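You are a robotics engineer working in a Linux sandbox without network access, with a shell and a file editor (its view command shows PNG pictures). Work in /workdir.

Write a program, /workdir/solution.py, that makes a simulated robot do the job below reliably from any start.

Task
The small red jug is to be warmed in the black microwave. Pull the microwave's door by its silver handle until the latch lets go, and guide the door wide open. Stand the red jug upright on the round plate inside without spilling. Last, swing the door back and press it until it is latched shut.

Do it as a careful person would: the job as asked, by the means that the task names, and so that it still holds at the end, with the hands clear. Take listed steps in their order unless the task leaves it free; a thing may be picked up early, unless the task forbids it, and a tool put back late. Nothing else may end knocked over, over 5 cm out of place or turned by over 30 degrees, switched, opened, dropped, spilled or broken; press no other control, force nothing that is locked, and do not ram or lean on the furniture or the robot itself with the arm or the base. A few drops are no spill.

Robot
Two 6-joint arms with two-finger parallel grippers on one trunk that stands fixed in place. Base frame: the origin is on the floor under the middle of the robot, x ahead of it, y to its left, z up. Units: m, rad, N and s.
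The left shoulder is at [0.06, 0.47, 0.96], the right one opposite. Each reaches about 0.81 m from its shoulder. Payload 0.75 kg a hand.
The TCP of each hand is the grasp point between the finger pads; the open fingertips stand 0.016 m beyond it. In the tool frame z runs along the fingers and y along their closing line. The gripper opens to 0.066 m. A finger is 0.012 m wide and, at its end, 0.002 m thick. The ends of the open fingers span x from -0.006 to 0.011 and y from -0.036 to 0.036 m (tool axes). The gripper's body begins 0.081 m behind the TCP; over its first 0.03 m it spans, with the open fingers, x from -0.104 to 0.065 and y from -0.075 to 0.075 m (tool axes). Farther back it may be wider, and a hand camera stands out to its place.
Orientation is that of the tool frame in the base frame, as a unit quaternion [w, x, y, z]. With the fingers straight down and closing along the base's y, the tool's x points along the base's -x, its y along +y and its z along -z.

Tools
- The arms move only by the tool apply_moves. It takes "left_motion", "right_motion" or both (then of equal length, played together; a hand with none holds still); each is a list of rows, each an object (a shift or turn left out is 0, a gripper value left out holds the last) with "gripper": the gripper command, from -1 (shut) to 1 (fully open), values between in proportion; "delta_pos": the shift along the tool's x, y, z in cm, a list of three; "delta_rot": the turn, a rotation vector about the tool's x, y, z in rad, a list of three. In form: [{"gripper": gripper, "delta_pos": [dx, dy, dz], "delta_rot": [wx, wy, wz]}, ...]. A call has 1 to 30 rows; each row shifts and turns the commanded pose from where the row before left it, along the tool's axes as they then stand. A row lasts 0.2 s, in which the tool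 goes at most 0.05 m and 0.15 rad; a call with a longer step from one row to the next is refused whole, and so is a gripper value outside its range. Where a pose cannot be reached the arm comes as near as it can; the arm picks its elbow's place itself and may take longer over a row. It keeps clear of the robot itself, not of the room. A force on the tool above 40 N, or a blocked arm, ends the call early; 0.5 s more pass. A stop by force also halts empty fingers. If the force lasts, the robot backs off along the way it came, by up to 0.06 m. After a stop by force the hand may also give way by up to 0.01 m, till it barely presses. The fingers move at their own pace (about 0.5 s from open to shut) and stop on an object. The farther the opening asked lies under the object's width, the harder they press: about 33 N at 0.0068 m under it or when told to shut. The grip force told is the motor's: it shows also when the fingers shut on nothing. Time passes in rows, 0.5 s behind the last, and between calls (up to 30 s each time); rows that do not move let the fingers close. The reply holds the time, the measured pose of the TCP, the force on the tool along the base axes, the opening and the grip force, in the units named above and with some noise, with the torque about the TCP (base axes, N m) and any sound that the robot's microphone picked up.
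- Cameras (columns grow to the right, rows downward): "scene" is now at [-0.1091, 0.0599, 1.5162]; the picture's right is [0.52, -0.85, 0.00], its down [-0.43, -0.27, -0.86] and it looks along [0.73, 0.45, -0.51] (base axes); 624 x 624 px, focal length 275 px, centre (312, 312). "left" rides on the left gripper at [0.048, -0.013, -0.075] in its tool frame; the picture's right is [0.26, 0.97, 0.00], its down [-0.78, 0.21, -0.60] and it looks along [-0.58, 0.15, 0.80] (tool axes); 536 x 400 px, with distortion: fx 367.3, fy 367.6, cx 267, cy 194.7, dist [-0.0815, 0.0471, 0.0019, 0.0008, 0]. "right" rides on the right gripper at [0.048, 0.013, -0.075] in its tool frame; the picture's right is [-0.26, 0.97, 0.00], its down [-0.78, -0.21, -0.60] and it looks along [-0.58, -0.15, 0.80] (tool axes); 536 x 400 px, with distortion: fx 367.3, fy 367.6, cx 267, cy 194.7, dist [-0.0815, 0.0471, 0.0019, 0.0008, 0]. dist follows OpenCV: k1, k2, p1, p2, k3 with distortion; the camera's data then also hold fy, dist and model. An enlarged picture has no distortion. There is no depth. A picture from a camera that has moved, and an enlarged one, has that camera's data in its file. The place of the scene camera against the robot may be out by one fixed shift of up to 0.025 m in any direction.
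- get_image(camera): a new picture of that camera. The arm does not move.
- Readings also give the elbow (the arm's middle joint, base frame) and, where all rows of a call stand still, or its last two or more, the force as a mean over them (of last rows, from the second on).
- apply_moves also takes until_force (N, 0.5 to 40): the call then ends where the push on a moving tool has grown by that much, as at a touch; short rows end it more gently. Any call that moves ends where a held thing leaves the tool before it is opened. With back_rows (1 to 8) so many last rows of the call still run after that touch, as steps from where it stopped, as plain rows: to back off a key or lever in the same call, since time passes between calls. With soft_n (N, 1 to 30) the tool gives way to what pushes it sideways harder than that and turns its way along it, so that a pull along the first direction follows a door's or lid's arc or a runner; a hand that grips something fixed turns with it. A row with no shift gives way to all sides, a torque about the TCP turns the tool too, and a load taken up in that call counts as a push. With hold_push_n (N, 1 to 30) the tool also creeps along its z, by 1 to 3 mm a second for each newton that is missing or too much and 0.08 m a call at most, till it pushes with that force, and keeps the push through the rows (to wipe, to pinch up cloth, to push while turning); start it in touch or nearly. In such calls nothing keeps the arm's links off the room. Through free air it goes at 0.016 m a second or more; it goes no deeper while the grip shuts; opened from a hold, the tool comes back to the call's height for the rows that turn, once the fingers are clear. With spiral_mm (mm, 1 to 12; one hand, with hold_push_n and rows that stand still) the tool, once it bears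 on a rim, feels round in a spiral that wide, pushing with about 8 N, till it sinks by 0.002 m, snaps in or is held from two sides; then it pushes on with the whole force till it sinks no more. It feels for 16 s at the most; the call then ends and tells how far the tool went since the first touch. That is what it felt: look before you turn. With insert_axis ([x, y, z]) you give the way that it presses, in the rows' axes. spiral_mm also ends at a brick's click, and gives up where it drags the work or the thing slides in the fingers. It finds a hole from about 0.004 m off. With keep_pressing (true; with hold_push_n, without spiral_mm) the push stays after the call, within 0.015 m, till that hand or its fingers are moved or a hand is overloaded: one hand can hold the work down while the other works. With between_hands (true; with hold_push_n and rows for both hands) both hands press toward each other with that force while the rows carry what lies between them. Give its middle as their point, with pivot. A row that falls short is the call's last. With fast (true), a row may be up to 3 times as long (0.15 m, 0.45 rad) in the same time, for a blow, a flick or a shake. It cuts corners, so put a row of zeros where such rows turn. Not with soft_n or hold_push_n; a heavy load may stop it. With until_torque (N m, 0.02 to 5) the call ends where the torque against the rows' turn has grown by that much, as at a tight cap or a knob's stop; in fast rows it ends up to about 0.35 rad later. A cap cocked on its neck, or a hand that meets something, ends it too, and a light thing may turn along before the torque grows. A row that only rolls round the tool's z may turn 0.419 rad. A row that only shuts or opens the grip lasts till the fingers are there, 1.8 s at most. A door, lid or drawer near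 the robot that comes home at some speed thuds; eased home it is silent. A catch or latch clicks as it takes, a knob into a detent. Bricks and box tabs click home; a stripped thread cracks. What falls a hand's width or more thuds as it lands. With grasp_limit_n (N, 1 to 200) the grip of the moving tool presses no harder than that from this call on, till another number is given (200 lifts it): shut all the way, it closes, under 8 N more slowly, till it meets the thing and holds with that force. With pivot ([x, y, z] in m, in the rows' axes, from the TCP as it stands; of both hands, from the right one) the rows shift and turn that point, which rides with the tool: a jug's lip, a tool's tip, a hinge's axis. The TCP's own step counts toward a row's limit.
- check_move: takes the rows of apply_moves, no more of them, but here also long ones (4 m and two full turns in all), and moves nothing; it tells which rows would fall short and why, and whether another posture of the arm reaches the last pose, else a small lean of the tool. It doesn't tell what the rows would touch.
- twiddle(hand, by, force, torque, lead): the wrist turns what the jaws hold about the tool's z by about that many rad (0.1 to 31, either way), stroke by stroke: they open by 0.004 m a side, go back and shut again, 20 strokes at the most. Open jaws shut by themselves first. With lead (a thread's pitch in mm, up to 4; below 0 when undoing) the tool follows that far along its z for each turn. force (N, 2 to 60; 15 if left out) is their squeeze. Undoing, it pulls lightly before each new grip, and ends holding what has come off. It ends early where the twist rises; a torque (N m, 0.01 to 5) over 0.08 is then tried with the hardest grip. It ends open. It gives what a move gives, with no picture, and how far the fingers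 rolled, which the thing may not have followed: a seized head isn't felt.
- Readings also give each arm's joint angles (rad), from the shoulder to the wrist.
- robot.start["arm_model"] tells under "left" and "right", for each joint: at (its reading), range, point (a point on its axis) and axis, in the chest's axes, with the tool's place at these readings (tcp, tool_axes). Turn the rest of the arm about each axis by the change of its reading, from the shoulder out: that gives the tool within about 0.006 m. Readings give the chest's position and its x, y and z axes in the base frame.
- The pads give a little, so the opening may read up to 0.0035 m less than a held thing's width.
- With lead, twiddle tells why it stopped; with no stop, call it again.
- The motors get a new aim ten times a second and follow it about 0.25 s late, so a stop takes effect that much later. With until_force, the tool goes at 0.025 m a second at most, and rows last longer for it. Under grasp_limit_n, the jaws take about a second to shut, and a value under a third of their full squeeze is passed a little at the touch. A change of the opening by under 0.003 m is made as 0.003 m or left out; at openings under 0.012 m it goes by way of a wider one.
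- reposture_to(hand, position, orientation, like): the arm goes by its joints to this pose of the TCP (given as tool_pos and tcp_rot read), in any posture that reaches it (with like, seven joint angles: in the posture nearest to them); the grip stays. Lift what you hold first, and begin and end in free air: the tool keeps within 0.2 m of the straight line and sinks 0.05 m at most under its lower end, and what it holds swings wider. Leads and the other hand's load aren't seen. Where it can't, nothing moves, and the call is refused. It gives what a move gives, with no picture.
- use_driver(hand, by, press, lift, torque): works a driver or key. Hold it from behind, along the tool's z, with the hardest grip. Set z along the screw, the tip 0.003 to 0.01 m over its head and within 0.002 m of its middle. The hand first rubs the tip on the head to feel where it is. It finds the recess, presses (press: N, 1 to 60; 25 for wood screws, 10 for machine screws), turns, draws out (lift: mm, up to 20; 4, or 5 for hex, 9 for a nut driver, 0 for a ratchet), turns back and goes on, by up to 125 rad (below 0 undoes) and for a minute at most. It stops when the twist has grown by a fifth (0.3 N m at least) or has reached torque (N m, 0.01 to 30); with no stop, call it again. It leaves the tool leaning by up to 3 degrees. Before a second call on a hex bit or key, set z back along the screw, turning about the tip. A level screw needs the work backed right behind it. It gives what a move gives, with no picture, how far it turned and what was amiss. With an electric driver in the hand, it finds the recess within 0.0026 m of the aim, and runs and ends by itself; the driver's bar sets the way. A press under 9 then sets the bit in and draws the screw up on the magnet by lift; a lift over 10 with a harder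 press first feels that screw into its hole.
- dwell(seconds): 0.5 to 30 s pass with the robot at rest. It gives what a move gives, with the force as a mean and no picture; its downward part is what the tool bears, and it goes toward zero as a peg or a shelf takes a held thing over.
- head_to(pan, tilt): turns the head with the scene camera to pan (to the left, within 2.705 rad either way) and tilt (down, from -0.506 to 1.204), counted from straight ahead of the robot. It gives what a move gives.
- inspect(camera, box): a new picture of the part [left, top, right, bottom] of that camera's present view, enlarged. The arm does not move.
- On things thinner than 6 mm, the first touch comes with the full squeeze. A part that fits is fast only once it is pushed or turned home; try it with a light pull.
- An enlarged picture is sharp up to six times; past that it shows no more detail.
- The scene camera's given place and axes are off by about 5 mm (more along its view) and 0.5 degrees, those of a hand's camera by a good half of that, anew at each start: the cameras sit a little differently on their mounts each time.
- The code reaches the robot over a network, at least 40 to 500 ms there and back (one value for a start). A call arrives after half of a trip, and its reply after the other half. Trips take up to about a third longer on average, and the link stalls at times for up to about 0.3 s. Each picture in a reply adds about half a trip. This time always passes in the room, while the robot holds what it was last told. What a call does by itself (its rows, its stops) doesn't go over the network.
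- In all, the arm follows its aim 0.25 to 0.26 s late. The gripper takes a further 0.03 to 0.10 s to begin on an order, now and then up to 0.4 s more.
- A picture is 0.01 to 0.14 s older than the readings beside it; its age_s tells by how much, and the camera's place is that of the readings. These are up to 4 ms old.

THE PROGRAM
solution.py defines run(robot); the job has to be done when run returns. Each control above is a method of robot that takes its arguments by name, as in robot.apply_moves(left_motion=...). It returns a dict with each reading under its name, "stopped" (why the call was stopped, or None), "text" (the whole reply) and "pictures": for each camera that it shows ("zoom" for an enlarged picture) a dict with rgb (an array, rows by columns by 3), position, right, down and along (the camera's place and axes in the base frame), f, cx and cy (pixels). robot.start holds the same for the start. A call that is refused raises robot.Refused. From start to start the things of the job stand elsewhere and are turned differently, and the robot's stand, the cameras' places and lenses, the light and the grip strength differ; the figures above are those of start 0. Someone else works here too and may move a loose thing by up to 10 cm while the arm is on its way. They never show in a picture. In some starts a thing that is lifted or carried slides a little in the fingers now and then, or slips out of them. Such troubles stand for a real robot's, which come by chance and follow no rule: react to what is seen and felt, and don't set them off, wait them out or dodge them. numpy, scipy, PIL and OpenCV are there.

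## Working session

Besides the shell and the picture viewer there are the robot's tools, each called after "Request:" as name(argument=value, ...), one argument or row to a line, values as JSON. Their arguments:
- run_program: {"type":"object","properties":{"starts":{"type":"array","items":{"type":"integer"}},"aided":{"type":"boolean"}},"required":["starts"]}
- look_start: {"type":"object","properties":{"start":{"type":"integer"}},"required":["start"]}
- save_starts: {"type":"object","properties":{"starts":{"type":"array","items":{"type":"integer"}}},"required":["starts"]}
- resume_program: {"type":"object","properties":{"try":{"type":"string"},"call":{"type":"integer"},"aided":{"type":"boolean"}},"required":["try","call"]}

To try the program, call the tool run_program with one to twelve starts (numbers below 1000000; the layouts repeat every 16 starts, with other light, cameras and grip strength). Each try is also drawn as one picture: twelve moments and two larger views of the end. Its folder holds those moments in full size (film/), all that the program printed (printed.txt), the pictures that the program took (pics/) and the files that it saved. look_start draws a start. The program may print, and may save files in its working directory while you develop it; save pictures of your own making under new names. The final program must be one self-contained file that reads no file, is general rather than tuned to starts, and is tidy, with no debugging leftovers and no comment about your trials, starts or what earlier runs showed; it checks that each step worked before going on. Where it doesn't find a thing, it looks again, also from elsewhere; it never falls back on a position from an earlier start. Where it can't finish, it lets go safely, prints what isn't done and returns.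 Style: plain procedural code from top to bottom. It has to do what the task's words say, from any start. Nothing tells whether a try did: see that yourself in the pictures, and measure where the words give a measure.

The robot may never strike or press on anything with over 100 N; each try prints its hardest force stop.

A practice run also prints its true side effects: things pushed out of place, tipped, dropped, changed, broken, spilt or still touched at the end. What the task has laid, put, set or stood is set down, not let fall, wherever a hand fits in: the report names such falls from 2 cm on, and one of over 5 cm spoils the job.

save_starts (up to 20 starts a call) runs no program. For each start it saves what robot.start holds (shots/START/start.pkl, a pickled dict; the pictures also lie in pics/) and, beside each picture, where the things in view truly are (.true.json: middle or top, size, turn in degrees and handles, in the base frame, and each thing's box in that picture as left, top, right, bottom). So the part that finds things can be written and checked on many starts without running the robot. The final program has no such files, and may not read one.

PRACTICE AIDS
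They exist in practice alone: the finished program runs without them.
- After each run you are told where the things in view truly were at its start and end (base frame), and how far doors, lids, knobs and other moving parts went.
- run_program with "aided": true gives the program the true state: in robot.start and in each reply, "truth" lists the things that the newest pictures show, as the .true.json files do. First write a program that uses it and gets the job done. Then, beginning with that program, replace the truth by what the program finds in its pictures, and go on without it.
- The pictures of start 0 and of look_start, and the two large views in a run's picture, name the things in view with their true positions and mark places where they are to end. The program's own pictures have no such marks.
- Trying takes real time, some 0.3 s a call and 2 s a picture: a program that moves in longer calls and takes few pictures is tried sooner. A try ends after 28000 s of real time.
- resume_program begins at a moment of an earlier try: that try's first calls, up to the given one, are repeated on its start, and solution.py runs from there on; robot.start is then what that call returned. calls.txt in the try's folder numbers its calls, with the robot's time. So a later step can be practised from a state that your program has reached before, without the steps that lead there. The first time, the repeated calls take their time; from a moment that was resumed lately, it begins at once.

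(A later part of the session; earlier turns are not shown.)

View /workdir/pics/m0.png

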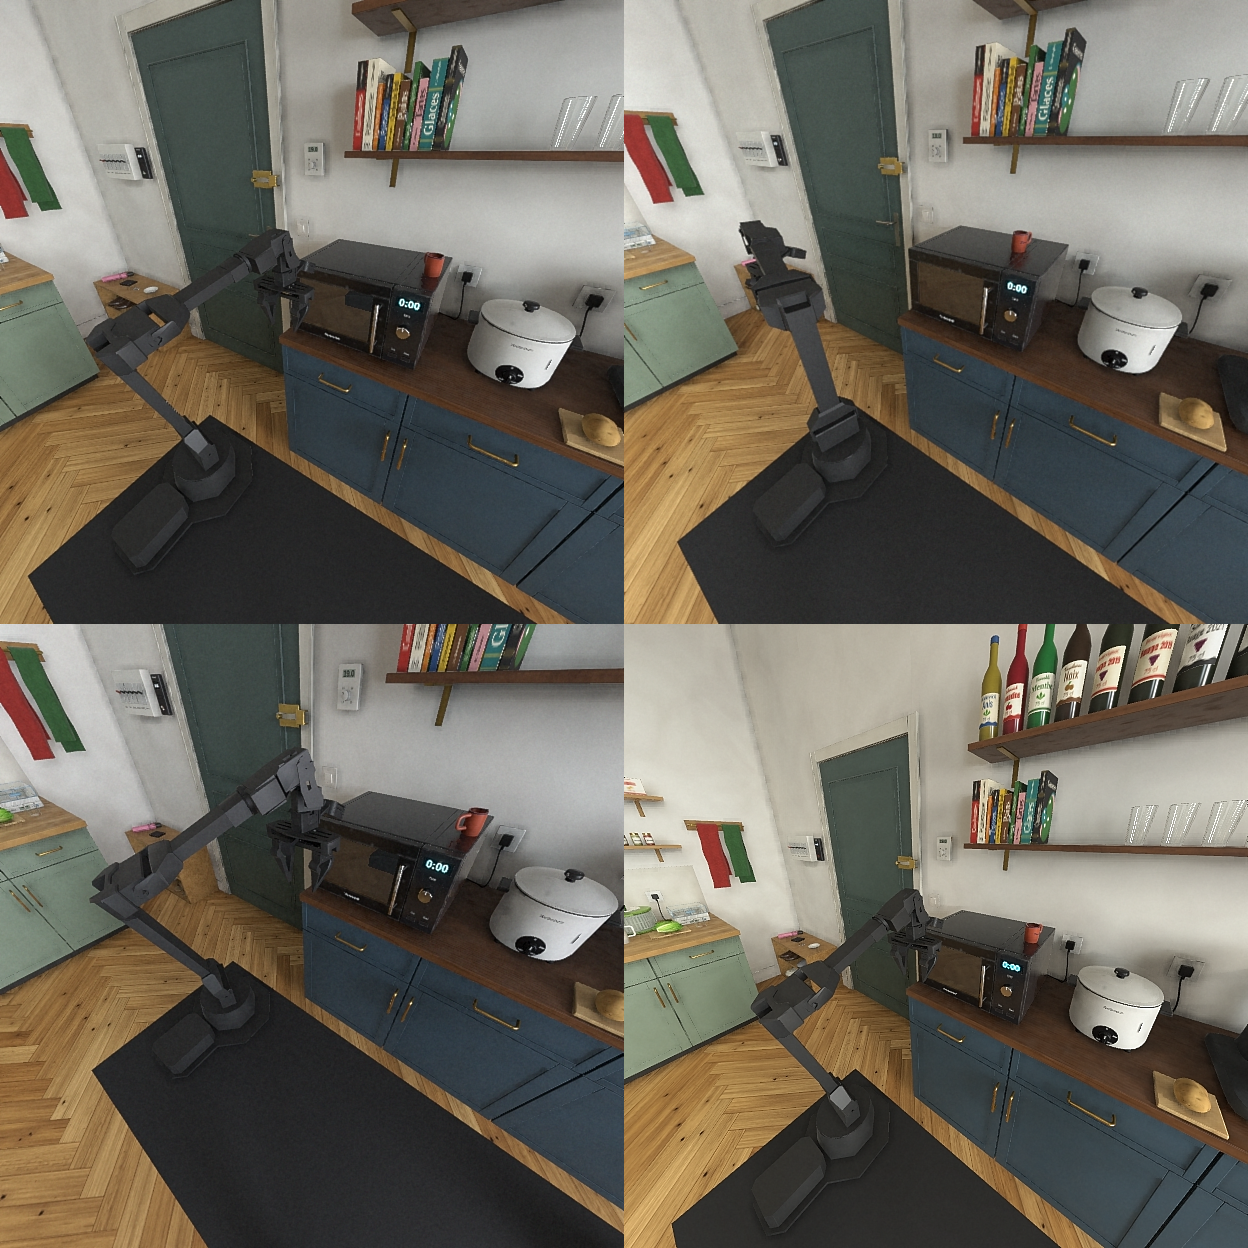

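View /workdir/pics/m1.png

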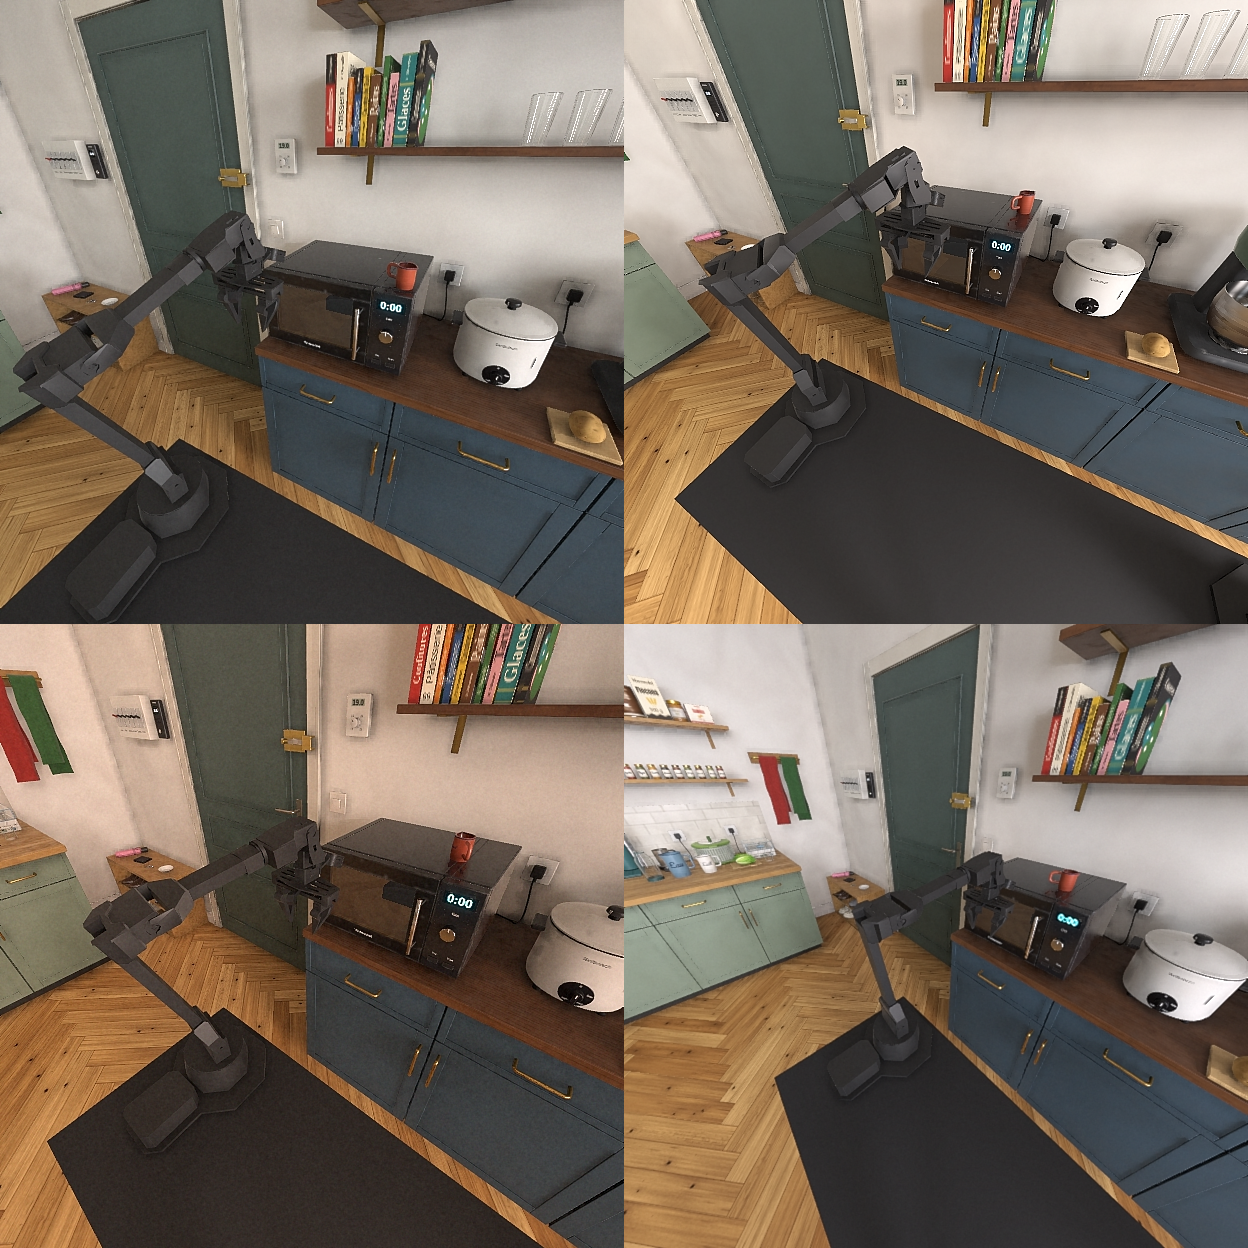

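View /workdir/pics/m2.png

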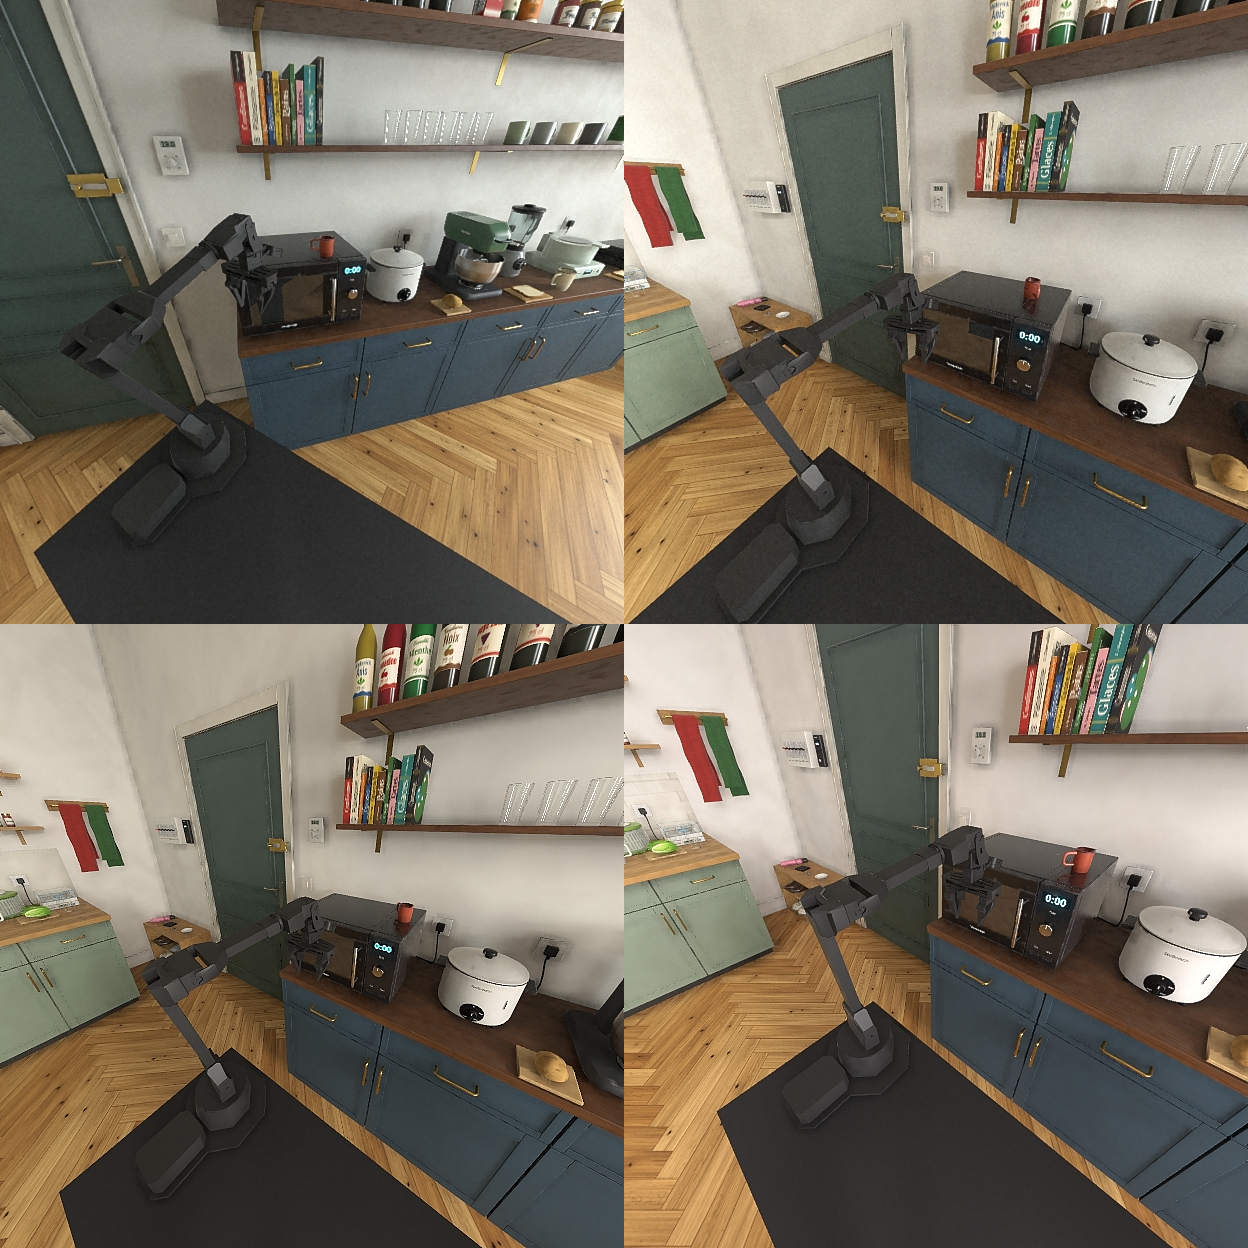

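View /workdir/pics/m3.png

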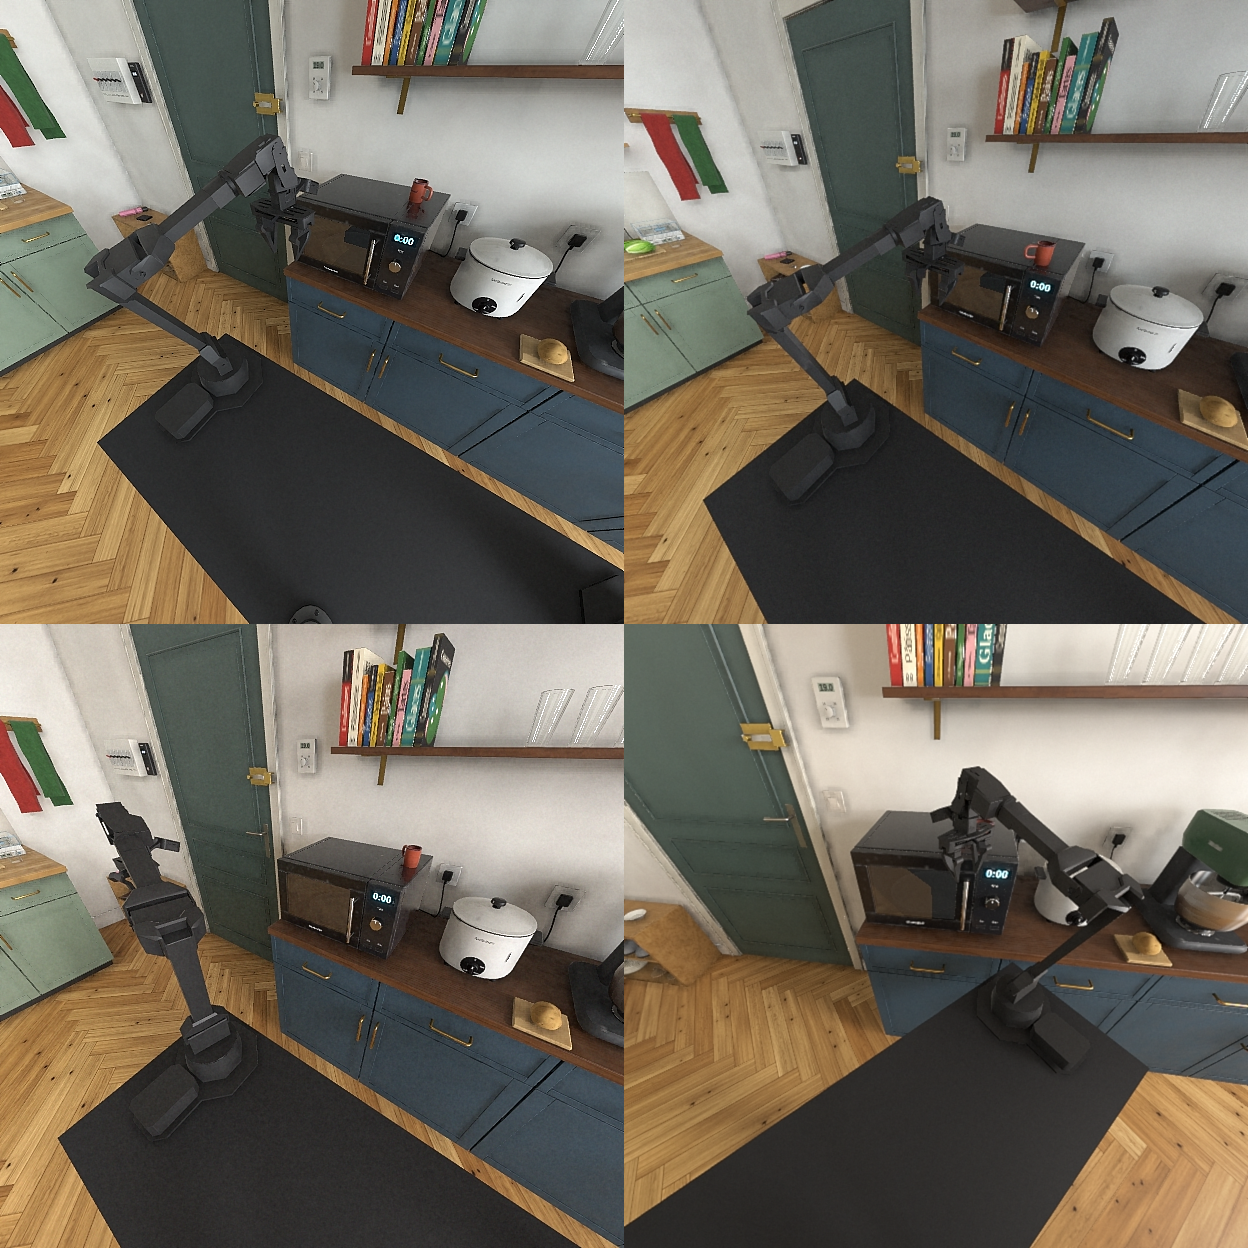

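```bash
cd /workdir && python3 -c "
import json,pickle
for i in range(16):
    t=json.load(open(f'shots/{i}/pics/000_scene.true.json'))['things']
    s=pickle.load(open(f'shots/{i}/start.pkl','rb'))
    print(i, 'L',s['left_tool_pos'],'R',s['right_tool_pos'],s['head pan, tilt'],s['pictures']['scene']['position'],s['pictures']['scene']['f'], s['chest position'], s['left_elbow'])
    for x in t:
        print('    ',{k:v for k,v in x.items() if k not in('box','moves','now')})
"
```

```text
0 L [0.3209, 0.4168, 1.1422] R [0.3008, -0.47, 1.1583] [0.55, 0.534] [-0.1091  0.0599  1.5162] 274.9 [-0.0001, -0.0001, 0.96] [0.0379, 0.4738, 1.2649]
     {'name': 'microwave door', 'centre': [0.646, 0.436, 1.011], 'handles': [[0.594, 0.276, 1.011]], 'axis': [0.0, 0.0, -1.0], 'pivot': [0.632, 0.623, 1.005], 'shut_open': [0.0, 100.0]}
     {'name': 'starter culture jug', 'centre': [0.81, 0.18, 1.183], 'size': [0.098, 0.051, 0.065], 'yaw': 38.0, 'tilt': 0, 'foot_top_z': [1.15, 1.215], 'handles': [[0.844, 0.206, 1.187]]}
     {'name': 'microwave time dial', 'centre': [0.621, 0.192, 1.017], 'handles': [[0.618, 0.192, 1.017]], 'axis': [1.0, 0.0, 0.0], 'pivot': [0.632, 0.192, 1.017], 'shut_open': [0.0, 330.0]}
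     {'name': 'microwave stop button', 'centre': [0.63, 0.214, 0.909], 'handles': [[0.628, 0.214, 0.909]], 'axis': [1.0, 0.0, 0.0], 'shut_open': [0.0, 0.002]}
1 L [0.1742, 0.8123, 1.1117] R [0.3007, -0.4704, 1.1586] [0.604, 0.564] [-0.1136  0.0646  1.5127] 273.3 [0.0002, -0.0, 0.9601] [0.082, 0.5349, 1.258]
     {'name': 'microwave door', 'centre': [0.646, 0.536, 1.011], 'handles': [[0.594, 0.376, 1.011]], 'axis': [0.0, 0.0, -1.0], 'pivot': [0.632, 0.723, 1.005], 'shut_open': [0.0, 100.0]}
     {'name': 'starter culture jug', 'centre': [0.854, 0.368, 1.183], 'size': [0.098, 0.051, 0.065], 'yaw': -21.0, 'tilt': 0, 'foot_top_z': [1.15, 1.215], 'handles': [[0.894, 0.353, 1.187]]}
2 L [0.2557, 0.3653, 1.1864] R [0.3008, -0.4695, 1.1584] [0.648, 0.754] [-0.1244  0.0624  1.4921] 262.7 [-0.0, -0.0001, 0.9601] [0.017, 0.4931, 1.262]
     {'name': 'microwave door', 'centre': [0.646, 0.436, 1.011], 'handles': [[0.594, 0.276, 1.011]], 'axis': [0.0, 0.0, -1.0], 'pivot': [0.632, 0.623, 1.005], 'shut_open': [0.0, 100.0]}
     {'name': 'starter culture jug', 'centre': [0.798, 0.177, 1.183], 'size': [0.098, 0.051, 0.065], 'yaw': 144.0, 'tilt': 0, 'foot_top_z': [1.15, 1.215], 'handles': [[0.763, 0.201, 1.187]]}
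     {'name': 'microwave time dial', 'centre': [0.621, 0.192, 1.017], 'handles': [[0.618, 0.192, 1.017]], 'axis': [1.0, 0.0, 0.0], 'pivot': [0.632, 0.192, 1.017], 'shut_open': [0.0, 330.0]}
3 L [0.2999, 0.4426, 1.1918] R [0.3004, -0.4701, 1.1581] [0.648, 0.384] [-0.1118  0.0719  1.5338] 238.5 [-0.0001, -0.0001, 0.9602] [0.031, 0.4728, 1.2649]
     {'name': 'microwave door', 'centre': [0.646, 0.536, 1.011], 'handles': [[0.594, 0.376, 1.011]], 'axis': [0.0, 0.0, -1.0], 'pivot': [0.632, 0.723, 1.005], 'shut_open': [0.0, 100.0]}
     {'name': 'starter culture jug', 'centre': [0.818, 0.277, 1.183], 'size': [0.098, 0.051, 0.065], 'yaw': -17.0, 'tilt': 0, 'foot_top_z': [1.15, 1.215], 'handles': [[0.858, 0.264, 1.187]]}
     {'name': 'microwave plate', 'top': [0.826, 0.528, 0.912], 'size': [0.218, 0.218], 'yaw': -90.0}
     {'name': 'microwave time dial', 'centre': [0.621, 0.292, 1.017], 'handles': [[0.618, 0.292, 1.017]], 'axis': [1.0, 0.0, 0.0], 'pivot': [0.632, 0.292, 1.017], 'shut_open': [0.0, 330.0]}
4 L [0.2944, 0.4105, 1.1882] R [0.3006, -0.4699, 1.1582] [0.48, 0.522] [-0.1048  0.0533  1.5176] 296.4 [0.0001, -0.0, 0.96] [0.0301, 0.4779, 1.2638]
     {'name': 'microwave door', 'centre': [0.646, 0.436, 1.011], 'handles': [[0.594, 0.276, 1.011]], 'axis': [0.0, 0.0, -1.0], 'pivot': [0.632, 0.623, 1.005], 'shut_open': [0.0, 100.0]}
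     {'name': 'starter culture jug', 'centre': [0.699, 0.189, 1.183], 'size': [0.098, 0.051, 0.065], 'yaw': 69.0, 'tilt': 0, 'foot_top_z': [1.15, 1.215], 'handles': [[0.714, 0.229, 1.187]]}
     {'name': 'microwave plate', 'top': [0.826, 0.428, 0.912], 'size': [0.218, 0.218], 'yaw': -90.0}
     {'name': 'microwave time dial', 'centre': [0.621, 0.192, 1.017], 'handles': [[0.618, 0.192, 1.017]], 'axis': [1.0, 0.0, 0.0], 'pivot': [0.632, 0.192, 1.017], 'shut_open': [0.0, 330.0]}
5 L [0.2849, 0.3071, 1.1927] R [0.3007, -0.4696, 1.1581] [0.471, 0.717] [-0.1127  0.048   1.4959] 256.8 [-0.0001, -0.0002, 0.9599] [0.0661, 0.4659, 1.2659]
     {'name': 'microwave door', 'centre': [0.646, 0.436, 1.011], 'handles': [[0.594, 0.276, 1.011]], 'axis': [0.0, 0.0, -1.0], 'pivot': [0.632, 0.623, 1.005], 'shut_open': [0.0, 100.0]}
     {'name': 'starter culture jug', 'centre': [0.833, 0.187, 1.183], 'size': [0.098, 0.051, 0.065], 'yaw': 143.0, 'tilt': 0, 'foot_top_z': [1.15, 1.215], 'handles': [[0.799, 0.212, 1.187]]}
     {'name': 'microwave time dial', 'centre': [0.621, 0.192, 1.017], 'handles': [[0.618, 0.192, 1.017]], 'axis': [1.0, 0.0, 0.0], 'pivot': [0.632, 0.192, 1.017], 'shut_open': [0.0, 330.0]}
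6 L [0.3134, 0.4273, 1.1173] R [0.3006, -0.4702, 1.1582] [0.67, 0.634] [-0.1205  0.0685  1.505 ] 315.3 [0.0, -0.0, 0.9601] [0.024, 0.476, 1.2642]
     {'name': 'microwave door', 'centre': [0.646, 0.436, 1.011], 'handles': [[0.594, 0.276, 1.011]], 'axis': [0.0, 0.0, -1.0], 'pivot': [0.632, 0.623, 1.005], 'shut_open': [0.0, 100.0]}
     {'name': 'starter culture jug', 'centre': [0.779, 0.248, 1.183], 'size': [0.098, 0.051, 0.065], 'yaw': -148.0, 'tilt': 0, 'foot_top_z': [1.15, 1.215], 'handles': [[0.743, 0.226, 1.187]]}
     {'name': 'microwave time dial', 'centre': [0.621, 0.192, 1.017], 'handles': [[0.618, 0.192, 1.017]], 'axis': [1.0, 0.0, 0.0], 'pivot': [0.632, 0.192, 1.017], 'shut_open': [0.0, 330.0]}
     {'name': 'microwave stop button', 'centre': [0.63, 0.214, 0.909], 'handles': [[0.628, 0.214, 0.909]], 'axis': [1.0, 0.0, 0.0], 'shut_open': [0.0, 0.002]}
7 L [0.3782, 0.4398, 1.1176] R [0.3008, -0.4698, 1.1585] [0.831, 0.59] [-0.1312  0.083   1.5098] 238.0 [-0.0, 0.0, 0.9601] [0.086, 0.468, 1.265]
     {'name': 'microwave door', 'centre': [0.646, 0.536, 1.011], 'handles': [[0.594, 0.376, 1.011]], 'axis': [0.0, 0.0, -1.0], 'pivot': [0.632, 0.723, 1.005], 'shut_open': [0.0, 100.0]}
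     {'name': 'starter culture jug', 'centre': [0.771, 0.392, 1.183], 'size': [0.098, 0.051, 0.065], 'yaw': 109.0, 'tilt': 0, 'foot_top_z': [1.15, 1.215], 'handles': [[0.757, 0.432, 1.187]]}
     {'name': 'microwave time dial', 'centre': [0.621, 0.292, 1.017], 'handles': [[0.618, 0.292, 1.017]], 'axis': [1.0, 0.0, 0.0], 'pivot': [0.632, 0.292, 1.017], 'shut_open': [0.0, 330.0]}
     {'name': 'microwave stop button', 'centre': [0.63, 0.314, 0.909], 'handles': [[0.628, 0.314, 0.909]], 'axis': [1.0, 0.0, 0.0], 'shut_open': [0.0, 0.002]}
     {'name': 'microwave start button', 'centre': [0.63, 0.27, 0.909], 'handles': [[0.628, 0.27, 0.909]], 'axis': [1.0, 0.0, 0.0], 'shut_open': [0.0, 0.002]}
8 L [0.3003, 0.4698, 1.158] R [0.3003, -0.4705, 1.159] [0.538, 0.583] [-0.1102  0.0577  1.5107] 255.5 [-0.0, 0.0, 0.9601] [0.017, 0.4702, 1.2631]
     {'name': 'microwave door', 'centre': [0.573, 0.553, 1.011], 'handles': [[0.649, 0.403, 1.011]], 'axis': [0.0, 0.0, -1.0], 'pivot': [0.431, 0.675, 1.005], 'shut_open': [0.0, 100.0]}
     {'name': 'starter culture jug', 'centre': [0.724, 0.496, 1.183], 'size': [0.098, 0.051, 0.065], 'yaw': 109.0, 'tilt': 0, 'foot_top_z': [1.15, 1.215], 'handles': [[0.71, 0.536, 1.187]]}
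     {'name': 'microwave plate', 'top': [0.706, 0.675, 0.912], 'size': [0.218, 0.218], 'yaw': -45.0}
9 L [0.3537, 0.4215, 1.1175] R [0.3005, -0.4704, 1.1584] [0.578, 0.44] [-0.1082  0.0645  1.5272] 265.5 [-0.0, -0.0, 0.9599] [0.0641, 0.4688, 1.266]
     {'name': 'microwave door', 'centre': [0.646, 0.436, 1.011], 'handles': [[0.594, 0.276, 1.011]], 'axis': [0.0, 0.0, -1.0], 'pivot': [0.632, 0.623, 1.005], 'shut_open': [0.0, 100.0]}
     {'name': 'starter culture jug', 'centre': [0.84, 0.246, 1.183], 'size': [0.098, 0.051, 0.065], 'yaw': -146.0, 'tilt': 0, 'foot_top_z': [1.15, 1.215], 'handles': [[0.805, 0.222, 1.187]]}
     {'name': 'microwave time dial', 'centre': [0.621, 0.192, 1.017], 'handles': [[0.618, 0.192, 1.017]], 'axis': [1.0, 0.0, 0.0], 'pivot': [0.632, 0.192, 1.017], 'shut_open': [0.0, 330.0]}
     {'name': 'microwave stop button', 'centre': [0.63, 0.214, 0.909], 'handles': [[0.628, 0.214, 0.909]], 'axis': [1.0, 0.0, 0.0], 'shut_open': [0.0, 0.002]}
     {'name': 'microwave start button', 'centre': [0.63, 0.17, 0.909], 'handles': [[0.628, 0.17, 0.909]], 'axis': [1.0, 0.0, 0.0], 'shut_open': [0.0, 0.002]}
10 L [0.35, 0.4112, 1.1177] R [0.3006, -0.4696, 1.158] [0.621, 0.463] [-0.1116  0.0683  1.5245] 234.2 [-0.0001, -0.0, 0.9599] [0.0619, 0.4702, 1.266]
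     {'name': 'microwave door', 'centre': [0.646, 0.536, 1.011], 'handles': [[0.594, 0.376, 1.011]], 'axis': [0.0, 0.0, -1.0], 'pivot': [0.632, 0.723, 1.005], 'shut_open': [0.0, 100.0]}
     {'name': 'starter culture jug', 'centre': [0.842, 0.296, 1.183], 'size': [0.098, 0.051, 0.065], 'yaw': 49.0, 'tilt': 0, 'foot_top_z': [1.15, 1.215], 'handles': [[0.87, 0.328, 1.187]]}
     {'name': 'microwave time dial', 'centre': [0.621, 0.292, 1.017], 'handles': [[0.618, 0.292, 1.017]], 'axis': [1.0, 0.0, 0.0], 'pivot': [0.632, 0.292, 1.017], 'shut_open': [0.0, 330.0]}
     {'name': 'microwave stop button', 'centre': [0.63, 0.314, 0.909], 'handles': [[0.628, 0.314, 0.909]], 'axis': [1.0, 0.0, 0.0], 'shut_open': [0.0, 0.002]}
     {'name': 'microwave start button', 'centre': [0.63, 0.27, 0.909], 'handles': [[0.628, 0.27, 0.909]], 'axis': [1.0, 0.0, 0.0], 'shut_open': [0.0, 0.002]}
11 L [0.3866, 0.4209, 1.1166] R [0.3006, -0.4696, 1.1584] [0.735, 0.607] [-0.1242  0.0748  1.5079] 280.0 [-0.0001, -0.0001, 0.96] [0.0969, 0.464, 1.2639]
     {'name': 'microwave door', 'centre': [0.646, 0.536, 1.011], 'handles': [[0.594, 0.376, 1.011]], 'axis': [0.0, 0.0, -1.0], 'pivot': [0.632, 0.723, 1.005], 'shut_open': [0.0, 100.0]}
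     {'name': 'starter culture jug', 'centre': [0.788, 0.308, 1.183], 'size': [0.098, 0.051, 0.065], 'yaw': 134.0, 'tilt': 0, 'foot_top_z': [1.15, 1.215], 'handles': [[0.758, 0.339, 1.187]]}
     {'name': 'microwave time dial', 'centre': [0.621, 0.292, 1.017], 'handles': [[0.618, 0.292, 1.017]], 'axis': [1.0, 0.0, 0.0], 'pivot': [0.632, 0.292, 1.017], 'shut_open': [0.0, 330.0]}
     {'name': 'microwave stop button', 'centre': [0.63, 0.314, 0.909], 'handles': [[0.628, 0.314, 0.909]], 'axis': [1.0, 0.0, 0.0], 'shut_open': [0.0, 0.002]}
     {'name': 'microwave start button', 'centre': [0.63, 0.27, 0.909], 'handles': [[0.628, 0.27, 0.909]], 'axis': [1.0, 0.0, 0.0], 'shut_open': [0.0, 0.002]}
12 L [0.2743, 0.3882, 1.1855] R [0.3002, -0.4702, 1.1586] [0.576, 0.777] [-0.1214  0.0556  1.4897] 238.4 [-0.0, 0.0001, 0.9598] [0.019, 0.485, 1.263]
     {'name': 'microwave door', 'centre': [0.646, 0.436, 1.011], 'handles': [[0.594, 0.276, 1.011]], 'axis': [0.0, 0.0, -1.0], 'pivot': [0.632, 0.623, 1.005], 'shut_open': [0.0, 100.0]}
     {'name': 'starter culture jug', 'centre': [0.861, 0.221, 1.183], 'size': [0.098, 0.051, 0.065], 'yaw': -124.0, 'tilt': 0, 'foot_top_z': [1.15, 1.215], 'handles': [[0.837, 0.186, 1.187]]}
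     {'name': 'microwave plate', 'top': [0.826, 0.428, 0.912], 'size': [0.218, 0.218], 'yaw': -90.0}
     {'name': 'microwave time dial', 'centre': [0.621, 0.192, 1.017], 'handles': [[0.618, 0.192, 1.017]], 'axis': [1.0, 0.0, 0.0], 'pivot': [0.632, 0.192, 1.017], 'shut_open': [0.0, 330.0]}
13 L [0.3037, 0.3762, 1.1739] R [0.3003, -0.4701, 1.1583] [0.616, 0.611] [-0.116   0.0644  1.5074] 247.3 [0.0001, 0.0002, 0.9599] [0.0439, 0.4759, 1.265]
     {'name': 'microwave door', 'centre': [0.646, 0.436, 1.011], 'handles': [[0.594, 0.276, 1.011]], 'axis': [0.0, 0.0, -1.0], 'pivot': [0.632, 0.623, 1.005], 'shut_open': [0.0, 100.0]}
     {'name': 'starter culture jug', 'centre': [0.707, 0.237, 1.183], 'size': [0.098, 0.051, 0.065], 'yaw': 122.0, 'tilt': 0, 'foot_top_z': [1.15, 1.215], 'handles': [[0.685, 0.273, 1.187]]}
     {'name': 'microwave time dial', 'centre': [0.621, 0.192, 1.017], 'handles': [[0.618, 0.192, 1.017]], 'axis': [1.0, 0.0, 0.0], 'pivot': [0.632, 0.192, 1.017], 'shut_open': [0.0, 330.0]}
     {'name': 'microwave stop button', 'centre': [0.63, 0.214, 0.909], 'handles': [[0.628, 0.214, 0.909]], 'axis': [1.0, 0.0, 0.0], 'shut_open': [0.0, 0.002]}
14 L [0.1445, 0.7243, 1.1823] R [0.3008, -0.4705, 1.1584] [0.593, 0.616] [-0.1148  0.0622  1.5069] 262.6 [0.0, -0.0002, 0.96] [0.0582, 0.4652, 1.2661]
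     {'name': 'microwave door', 'centre': [0.646, 0.536, 1.011], 'handles': [[0.594, 0.376, 1.011]], 'axis': [0.0, 0.0, -1.0], 'pivot': [0.632, 0.723, 1.005], 'shut_open': [0.0, 100.0]}
     {'name': 'starter culture jug', 'centre': [0.866, 0.293, 1.183], 'size': [0.098, 0.051, 0.065], 'yaw': 50.0, 'tilt': 0, 'foot_top_z': [1.15, 1.215], 'handles': [[0.893, 0.325, 1.187]]}
     {'name': 'microwave plate', 'top': [0.826, 0.528, 0.912], 'size': [0.218, 0.218], 'yaw': -90.0}
15 L [0.3007, 0.4702, 1.158] R [0.3006, -0.4701, 1.1583] [-0.639, 0.745] [-0.1235 -0.0621  1.493 ] 252.8 [0.0001, 0.0001, 0.96] [0.0169, 0.47, 1.263]
     {'name': 'microwave door', 'centre': [0.482, -0.431, 1.011], 'handles': [[0.332, -0.508, 1.011]], 'axis': [0.0, 0.0, -1.0], 'pivot': [0.605, -0.289, 1.005], 'shut_open': [0.0, 100.0]}
     {'name': 'starter culture jug', 'centre': [0.425, -0.621, 1.183], 'size': [0.098, 0.051, 0.065], 'yaw': 41.0, 'tilt': 0, 'foot_top_z': [1.15, 1.215], 'handles': [[0.457, -0.593, 1.187]]}
     {'name': 'microwave time dial', 'centre': [0.291, -0.586, 1.017], 'handles': [[0.29, -0.585, 1.017]], 'axis': [0.71, -0.71, 0.0], 'pivot': [0.299, -0.594, 1.017], 'shut_open': [0.0, 330.0]}
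     {'name': 'microwave stop button', 'centre': [0.313, -0.577, 0.909], 'handles': [[0.312, -0.576, 0.909]], 'axis': [0.71, -0.71, 0.0], 'shut_open': [0.0, 0.002]}
     {'name': 'microwave start button', 'centre': [0.282, -0.608, 0.909], 'handles': [[0.281, -0.607, 0.909]], 'axis': [0.71, -0.71, 0.0], 'shut_open': [0.0, 0.002]}
     {'name': 'microwave turntable', 'centre': [0.604, -0.565, 0.908], 'axis': [0.0, 0.0, 1.0], 'pivot': [0.604, -0.565, 0.9], 'shut_open': [0.0, 90.0]}
```

```bash
cd /workdir && python3 -c "
import json,pickle,numpy as np
from scipy.spatial.transform import Rotation as R
np.set_printoptions(precision=3,suppress=True,linewidth=200)
for i in range(16):
    t=json.load(open(f'shots/{i}/pics/000_scene.true.json'))['things']
    s=pickle.load(open(f'shots/{i}/start.pkl','rb'))
    j=[x for x in t if 'jug' in x['name']][0]
    h='right' if i==15 else 'left'
    S=np.array([0.06,0.47 if h=='left' else -0.47,0.96])
    c=np.array(j['centre']);hd=np.array(j['handles'][0])
    q=s[h+'_tcp_rot'];Rm=R.from_quat(q[1:]+q[:1]).as_matrix()
    p=s['pictures'][h]
    print(i,'dist %.3f hor %.3f handle hor %.3f'%(np.linalg.norm(c-S),np.linalg.norm((c-S)[:2]),np.linalg.norm((hd-S)[:2])),'cam',Rm.T@(p['position']-s[h+'_tool_pos']),Rm.T@p['along'],Rm.T@p['right'],p['f'],p['rgb'].shape,s['pictures']['scene']['rgb'].shape, 'dist' in s['pictures']['scene'])
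m=s['arm_model']['left'];P=np.array(m['point']);print(np.linalg.norm(np.diff(np.vstack([P,m['tcp']]),axis=0),axis=1))
print([k for k in s])
"
```

```text
0 dist 0.834 hor 0.804 handle hor 0.827 cam [ 0.049 -0.013 -0.075] [-0.576  0.151  0.803] [0.255 0.967 0.001] 367.3 (400, 536, 3) (624, 624, 3) False
1 dist 0.831 hor 0.801 handle hor 0.842 cam [ 0.049 -0.013 -0.075] [-0.579  0.152  0.801] [0.255 0.967 0.   ] 367.3 (400, 536, 3) (624, 624, 3) False
2 dist 0.825 hor 0.794 handle hor 0.753 cam [ 0.048 -0.012 -0.075] [-0.579  0.152  0.801] [0.256 0.967 0.002] 367.3 (400, 536, 3) (624, 624, 3) False
3 dist 0.813 hor 0.782 handle hor 0.824 cam [ 0.048 -0.012 -0.075] [-0.576  0.154  0.803] [ 0.257  0.966 -0.001] 367.3 (400, 536, 3) (624, 624, 3) False
4 dist 0.733 hor 0.698 handle hor 0.697 cam [ 0.048 -0.013 -0.075] [-0.577  0.154  0.802] [ 0.256  0.967 -0.001] 367.3 (400, 536, 3) (624, 624, 3) False
5 dist 0.853 hor 0.823 handle hor 0.783 cam [ 0.048 -0.013 -0.075] [-0.575  0.152  0.804] [ 0.255  0.967 -0.   ] 367.3 (400, 536, 3) (624, 624, 3) False
6 dist 0.785 hor 0.752 handle hor 0.725 cam [ 0.048 -0.013 -0.075] [-0.577  0.152  0.802] [0.256 0.967 0.001] 367.3 (400, 536, 3) (624, 624, 3) False
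7 dist 0.749 hor 0.715 handle hor 0.698 cam [ 0.049 -0.013 -0.075] [-0.576  0.152  0.804] [0.255 0.967 0.   ] 367.3 (400, 536, 3) (624, 624, 3) False
8 dist 0.701 hor 0.665 handle hor 0.653 cam [ 0.048 -0.013 -0.075] [-0.577  0.152  0.803] [0.255 0.967 0.   ] 367.3 (400, 536, 3) (624, 624, 3) False
9 dist 0.842 hor 0.812 handle hor 0.785 cam [ 0.049 -0.013 -0.074] [-0.576  0.153  0.803] [ 0.256  0.967 -0.001] 367.3 (400, 536, 3) (624, 624, 3) False
10 dist 0.832 hor 0.801 handle hor 0.822 cam [ 0.048 -0.012 -0.075] [-0.575  0.152  0.804] [0.256 0.967 0.   ] 367.3 (400, 536, 3) (624, 624, 3) False
11 dist 0.778 hor 0.746 handle hor 0.710 cam [ 0.048 -0.013 -0.075] [-0.576  0.152  0.803] [0.255 0.967 0.   ] 367.3 (400, 536, 3) (624, 624, 3) False
12 dist 0.868 hor 0.839 handle hor 0.827 cam [ 0.049 -0.013 -0.075] [-0.578  0.153  0.801] [ 0.256  0.967 -0.   ] 367.3 (400, 536, 3) (624, 624, 3) False
13 dist 0.723 hor 0.688 handle hor 0.655 cam [ 0.048 -0.013 -0.075] [-0.576  0.153  0.803] [0.257 0.966 0.001] 367.3 (400, 536, 3) (624, 624, 3) False
14 dist 0.855 hor 0.825 handle hor 0.846 cam [ 0.048 -0.013 -0.075] [-0.577  0.154  0.802] [ 0.257  0.966 -0.   ] 367.3 (400, 536, 3) (624, 624, 3) False
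15 dist 0.454 hor 0.395 handle hor 0.416 cam [ 0.048  0.013 -0.074] [-0.576 -0.153  0.803] [-0.255  0.967  0.001] 367.3 (400, 536, 3) (624, 624, 3) False
[0.048 0.    0.306 0.2   0.1   0.105 0.095]
['stopped', 'text', 'clock', 'left_tool_pos', 'left_tcp_rot', 'left_ft_force', 'left_moment', 'left_width', 'left_grip_force', 'left_joint angles', 'left_elbow', 'right_tool_pos', 'right_tcp_rot', 'right_ft_force', 'right_moment', 'right_width', 'right_grip_force', 'right_joint angles', 'right_elbow', 'chest position', 'chest axes', 'head pan, tilt', 'pictures', 'arm_model']
```

Request:
look_start(
  start=12,
)

```text
clock: 0.0
left_tool_pos: [0.2743, 0.3882, 1.1855]
left_tcp_rot: [-0.003, 0.0, 1.0, 0.0]
left_ft_force: [0.2, 0.0, -1.9]
left_moment: [-0.01, -0.03, 0.01]
left_width: 0.0659
left_grip_force: 0.1
left_joint angles: [0.363, -0.339, 0.0, 1.489, 0.003, 1.997, 0.363]
left_elbow: [0.019, 0.485, 1.263]
right_tool_pos: [0.3002, -0.4702, 1.1586]
right_tcp_rot: [-0.003, 0.001, 1.0, 0.0]
right_ft_force: [-0.4, -0.4, -0.5]
right_moment: [-0.05, -0.02, 0.04]
right_width: 0.0659
right_grip_force: 0.0
right_joint angles: [0.0, -0.337, 0.0, 1.583, 0.0, 1.901, 0.0]
right_elbow: [0.0172, -0.4701, 1.2629]
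chest position: [-0.0, 0.0001, 0.9598]
chest axes: [[1.0, 0.0, 0.0], [0.0, 1.0, 0.0], [0.0, 0.0, 1.0]]
head pan, tilt: [0.576, 0.777]
pictures: runs/002_start12/pics/000_scene.png, runs/002_start12/pics/000_right.png, runs/002_start12/pics/000_left.png
```

View /workdir/runs/002_start12/pics/000_scene.png

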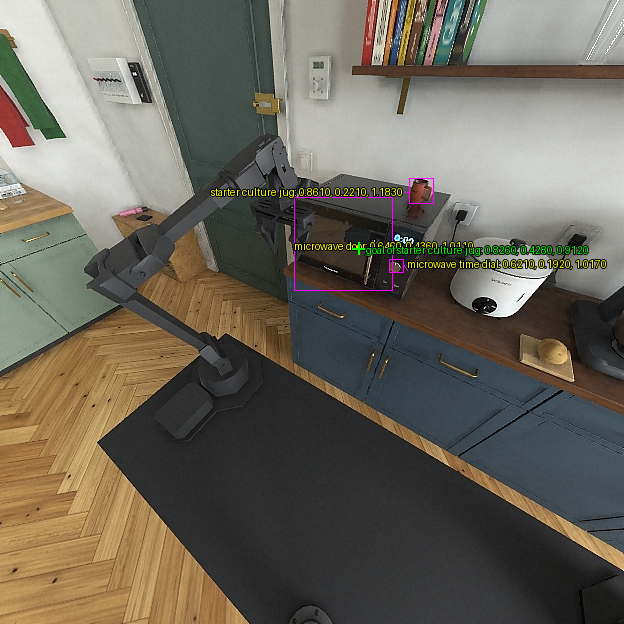

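```bash
cd /workdir && cat > solution.py <<'EOF'
import numpy as np
from PIL import Image
from scipy.spatial.transform import Rotation as R

def rot(q): return R.from_quat([q[1],q[2],q[3],q[0]]).as_matrix()
def tool(yaw,pitch,roll=0):
    # pitch down from horizontal
    base=np.array([[0,0,1],[0,1,0],[-1,0,0]],float)
    return R.from_euler('z',yaw).as_matrix()@R.from_euler('y',pitch).as_matrix()@base@R.from_euler('z',roll).as_matrix()
def row(p0,R0,p1,R1):
    return {'delta_pos':list(100*R0.T@(p1-p0)),'delta_rot':list(R.from_matrix(R0.T@R1).as_rotvec())}
def run(robot):
    s=robot.start
    print(s['truth'])
    print([a for a in dir(robot) if not a.startswith('_')])
    p0=np.array(s['left_tool_pos']);R0=rot(s['left_tcp_rot'])
    jug=[t for t in s['truth'] if 'jug' in t['name']][0]
    c=np.array(jug['centre'])
    yaw=np.arctan2(c[1]-0.47,c[0]-0.06)
    for pitch in (-15,0,15,30):
        r=robot.check_move(left_motion=[row(p0,R0,c,tool(yaw,np.radians(pitch)))])
        print(pitch,r['text'],[k for k in r])
    b=jug['box'];cx=(b[0]+b[2])/2;cy=(b[1]+b[3])/2
    r=robot.inspect(camera='scene',box=[cx-50,cy-50,cx+50,cy+50])
    print(r['text'],{k:v for k,v in r['pictures']['zoom'].items() if k!='rgb'},r['pictures']['zoom']['rgb'].shape)
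    r=robot.inspect(camera='scene',box=[230,120,340,280])
    print(r['text'],{k:v for k,v in r['pictures']['zoom'].items() if k!='rgb'},r['pictures']['zoom']['rgb'].shape)
    r=robot.inspect(camera='scene',box=[270,150,470,330])
    r=robot.head_to(pan=-0.9,tilt=0.6)
    print(r['text'],list(r['pictures']))
    r=robot.inspect(camera='scene',box=[212,212,412,412])
EOF
```

```text
(no output)
```

Request:
run_program(
  starts=[12],
  aided=true,
)

```text
start 12: the program crashed; ended at 1 s after 4 calls; force stops 0; side effects: none; picture: runs/003_start12/film.png
truly, at the start (base frame, m): microwave door middle [0.646, 0.436, 1.011], turned to 0.0 degrees (shut 0.0, open 100.0); starter culture jug middle [0.861, 0.221, 1.183], turned -124.0 degrees; microwave plate top [0.826, 0.428, 0.912], turned -90.0 degrees; microwave time dial middle [0.621, 0.192, 1.017], turned to -0.0 degrees (shut 0.0, open 330.0)
truly, at the end (base frame, m): microwave door middle [0.646, 0.436, 1.011], turned to 0.0 degrees (shut 0.0, open 100.0); starter culture jug middle [0.861, 0.221, 1.183], turned -124.0 degrees; microwave plate top [0.826, 0.428, 0.912], turned -90.0 degrees; microwave time dial middle [0.621, 0.192, 1.017], turned to -0.0 degrees (shut 0.0, open 330.0)
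truly, parts that move: microwave door turns from 0 (shut) to 100 (open) degrees: 0 at the start, 0 to 0 on the way, 0 at the end; microwave time dial turns from 0 (shut) to 330 (open) degrees: -0 at the start, -0 to -0 on the way, -0 at the end
[{'name': 'microwave door', 'centre': [0.646, 0.436, 1.011], 'handles': [[0.594, 0.276, 1.011]], 'moves': 'turns', 'axis': [0.0, 0.0, -1.0], 'pivot': [0.632, 0.623, 1.005], 'now': 0.0, 'shut_open': [0.0, 100.0]}, {'name': 'starter culture jug', 'centre': [0.861, 0.221, 1.183], 'size': [0.098, 0.051, 0.065], 'yaw': -124.0, 'tilt': 0, 'foot_top_z': [1.15, 1.215], 'handles': [[0.837, 0.186, 1.187]]}, {'name': 'microwave plate', 'top': [0.826, 0.428, 0.912], 'size': [0.218, 0.218], 'yaw': -90.0}, {'name': 'microwave time dial', 'centre': [0.621, 0.192, 1.017], 'handles': [[0.618, 0.192, 1.017]], 'moves': 'turns', 'axis': [1.0, 0.0, 0.0], 'pivot': [0.632, 0.192, 1.017], 'now': -0.0, 'shut_open': [0.0, 330.0]}]
['Refused', 'start']
-15 left hand would fall short: row 1 (row 1: the arm is stretched; short by 0.075 m and 0.227 rad; no clear posture reaches the last pose from here) ['stopped', 'text', 'left hand would fall short', 'truth', 'pictures']
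0 left hand would fall short: row 1 (row 1: the arm is stretched; short by 0.113 m and 0.297 rad; no clear posture reaches the last pose from here) ['stopped', 'text', 'left hand would fall short', 'truth', 'pictures']
15 left hand would fall short: row 1 (row 1: the arm is stretched; short by 0.184 m and 0.401 rad; no clear posture reaches the last pose from here) ['stopped', 'text', 'left hand would fall short', 'truth', 'pictures']
30 left hand would fall short: row 1 (row 1: the arm is stretched; short by 0.264 m and 0.471 rad; no clear posture reaches the last pose from here) ['stopped', 'text', 'left hand would fall short', 'truth', 'pictures']
Traceback (most recent call last):
  File "solution.py", line 23, in run
    b=jug['box'];cx=(b[0]+b[2])/2;cy=(b[1]+b[3])/2
      ~~~^^^^^^^
KeyError: 'box'
```

```bash
cd /workdir && cat > solution.py <<'EOF'
import numpy as np
def run(robot):
    s=robot.start
    r=robot.inspect(camera='scene',box=[370,150,474,254])
    print(r['text'],{k:v for k,v in r['pictures']['zoom'].items() if k!='rgb'},r['pictures']['zoom']['rgb'].shape)
    r=robot.inspect(camera='scene',box=[210,120,350,280])
    print(r['text'],{k:v for k,v in r['pictures']['zoom'].items() if k!='rgb'},r['pictures']['zoom']['rgb'].shape)
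    r=robot.inspect(camera='scene',box=[270,150,470,330])
    for pan in (-0.6,-1.8,1.8,2.7):
        r=robot.head_to(pan=pan,tilt=0.5)
        print(r['text'],list(r['pictures']))
        if not r['pictures']: robot.get_image(camera='scene')
EOF
```

```text
(no output)
```

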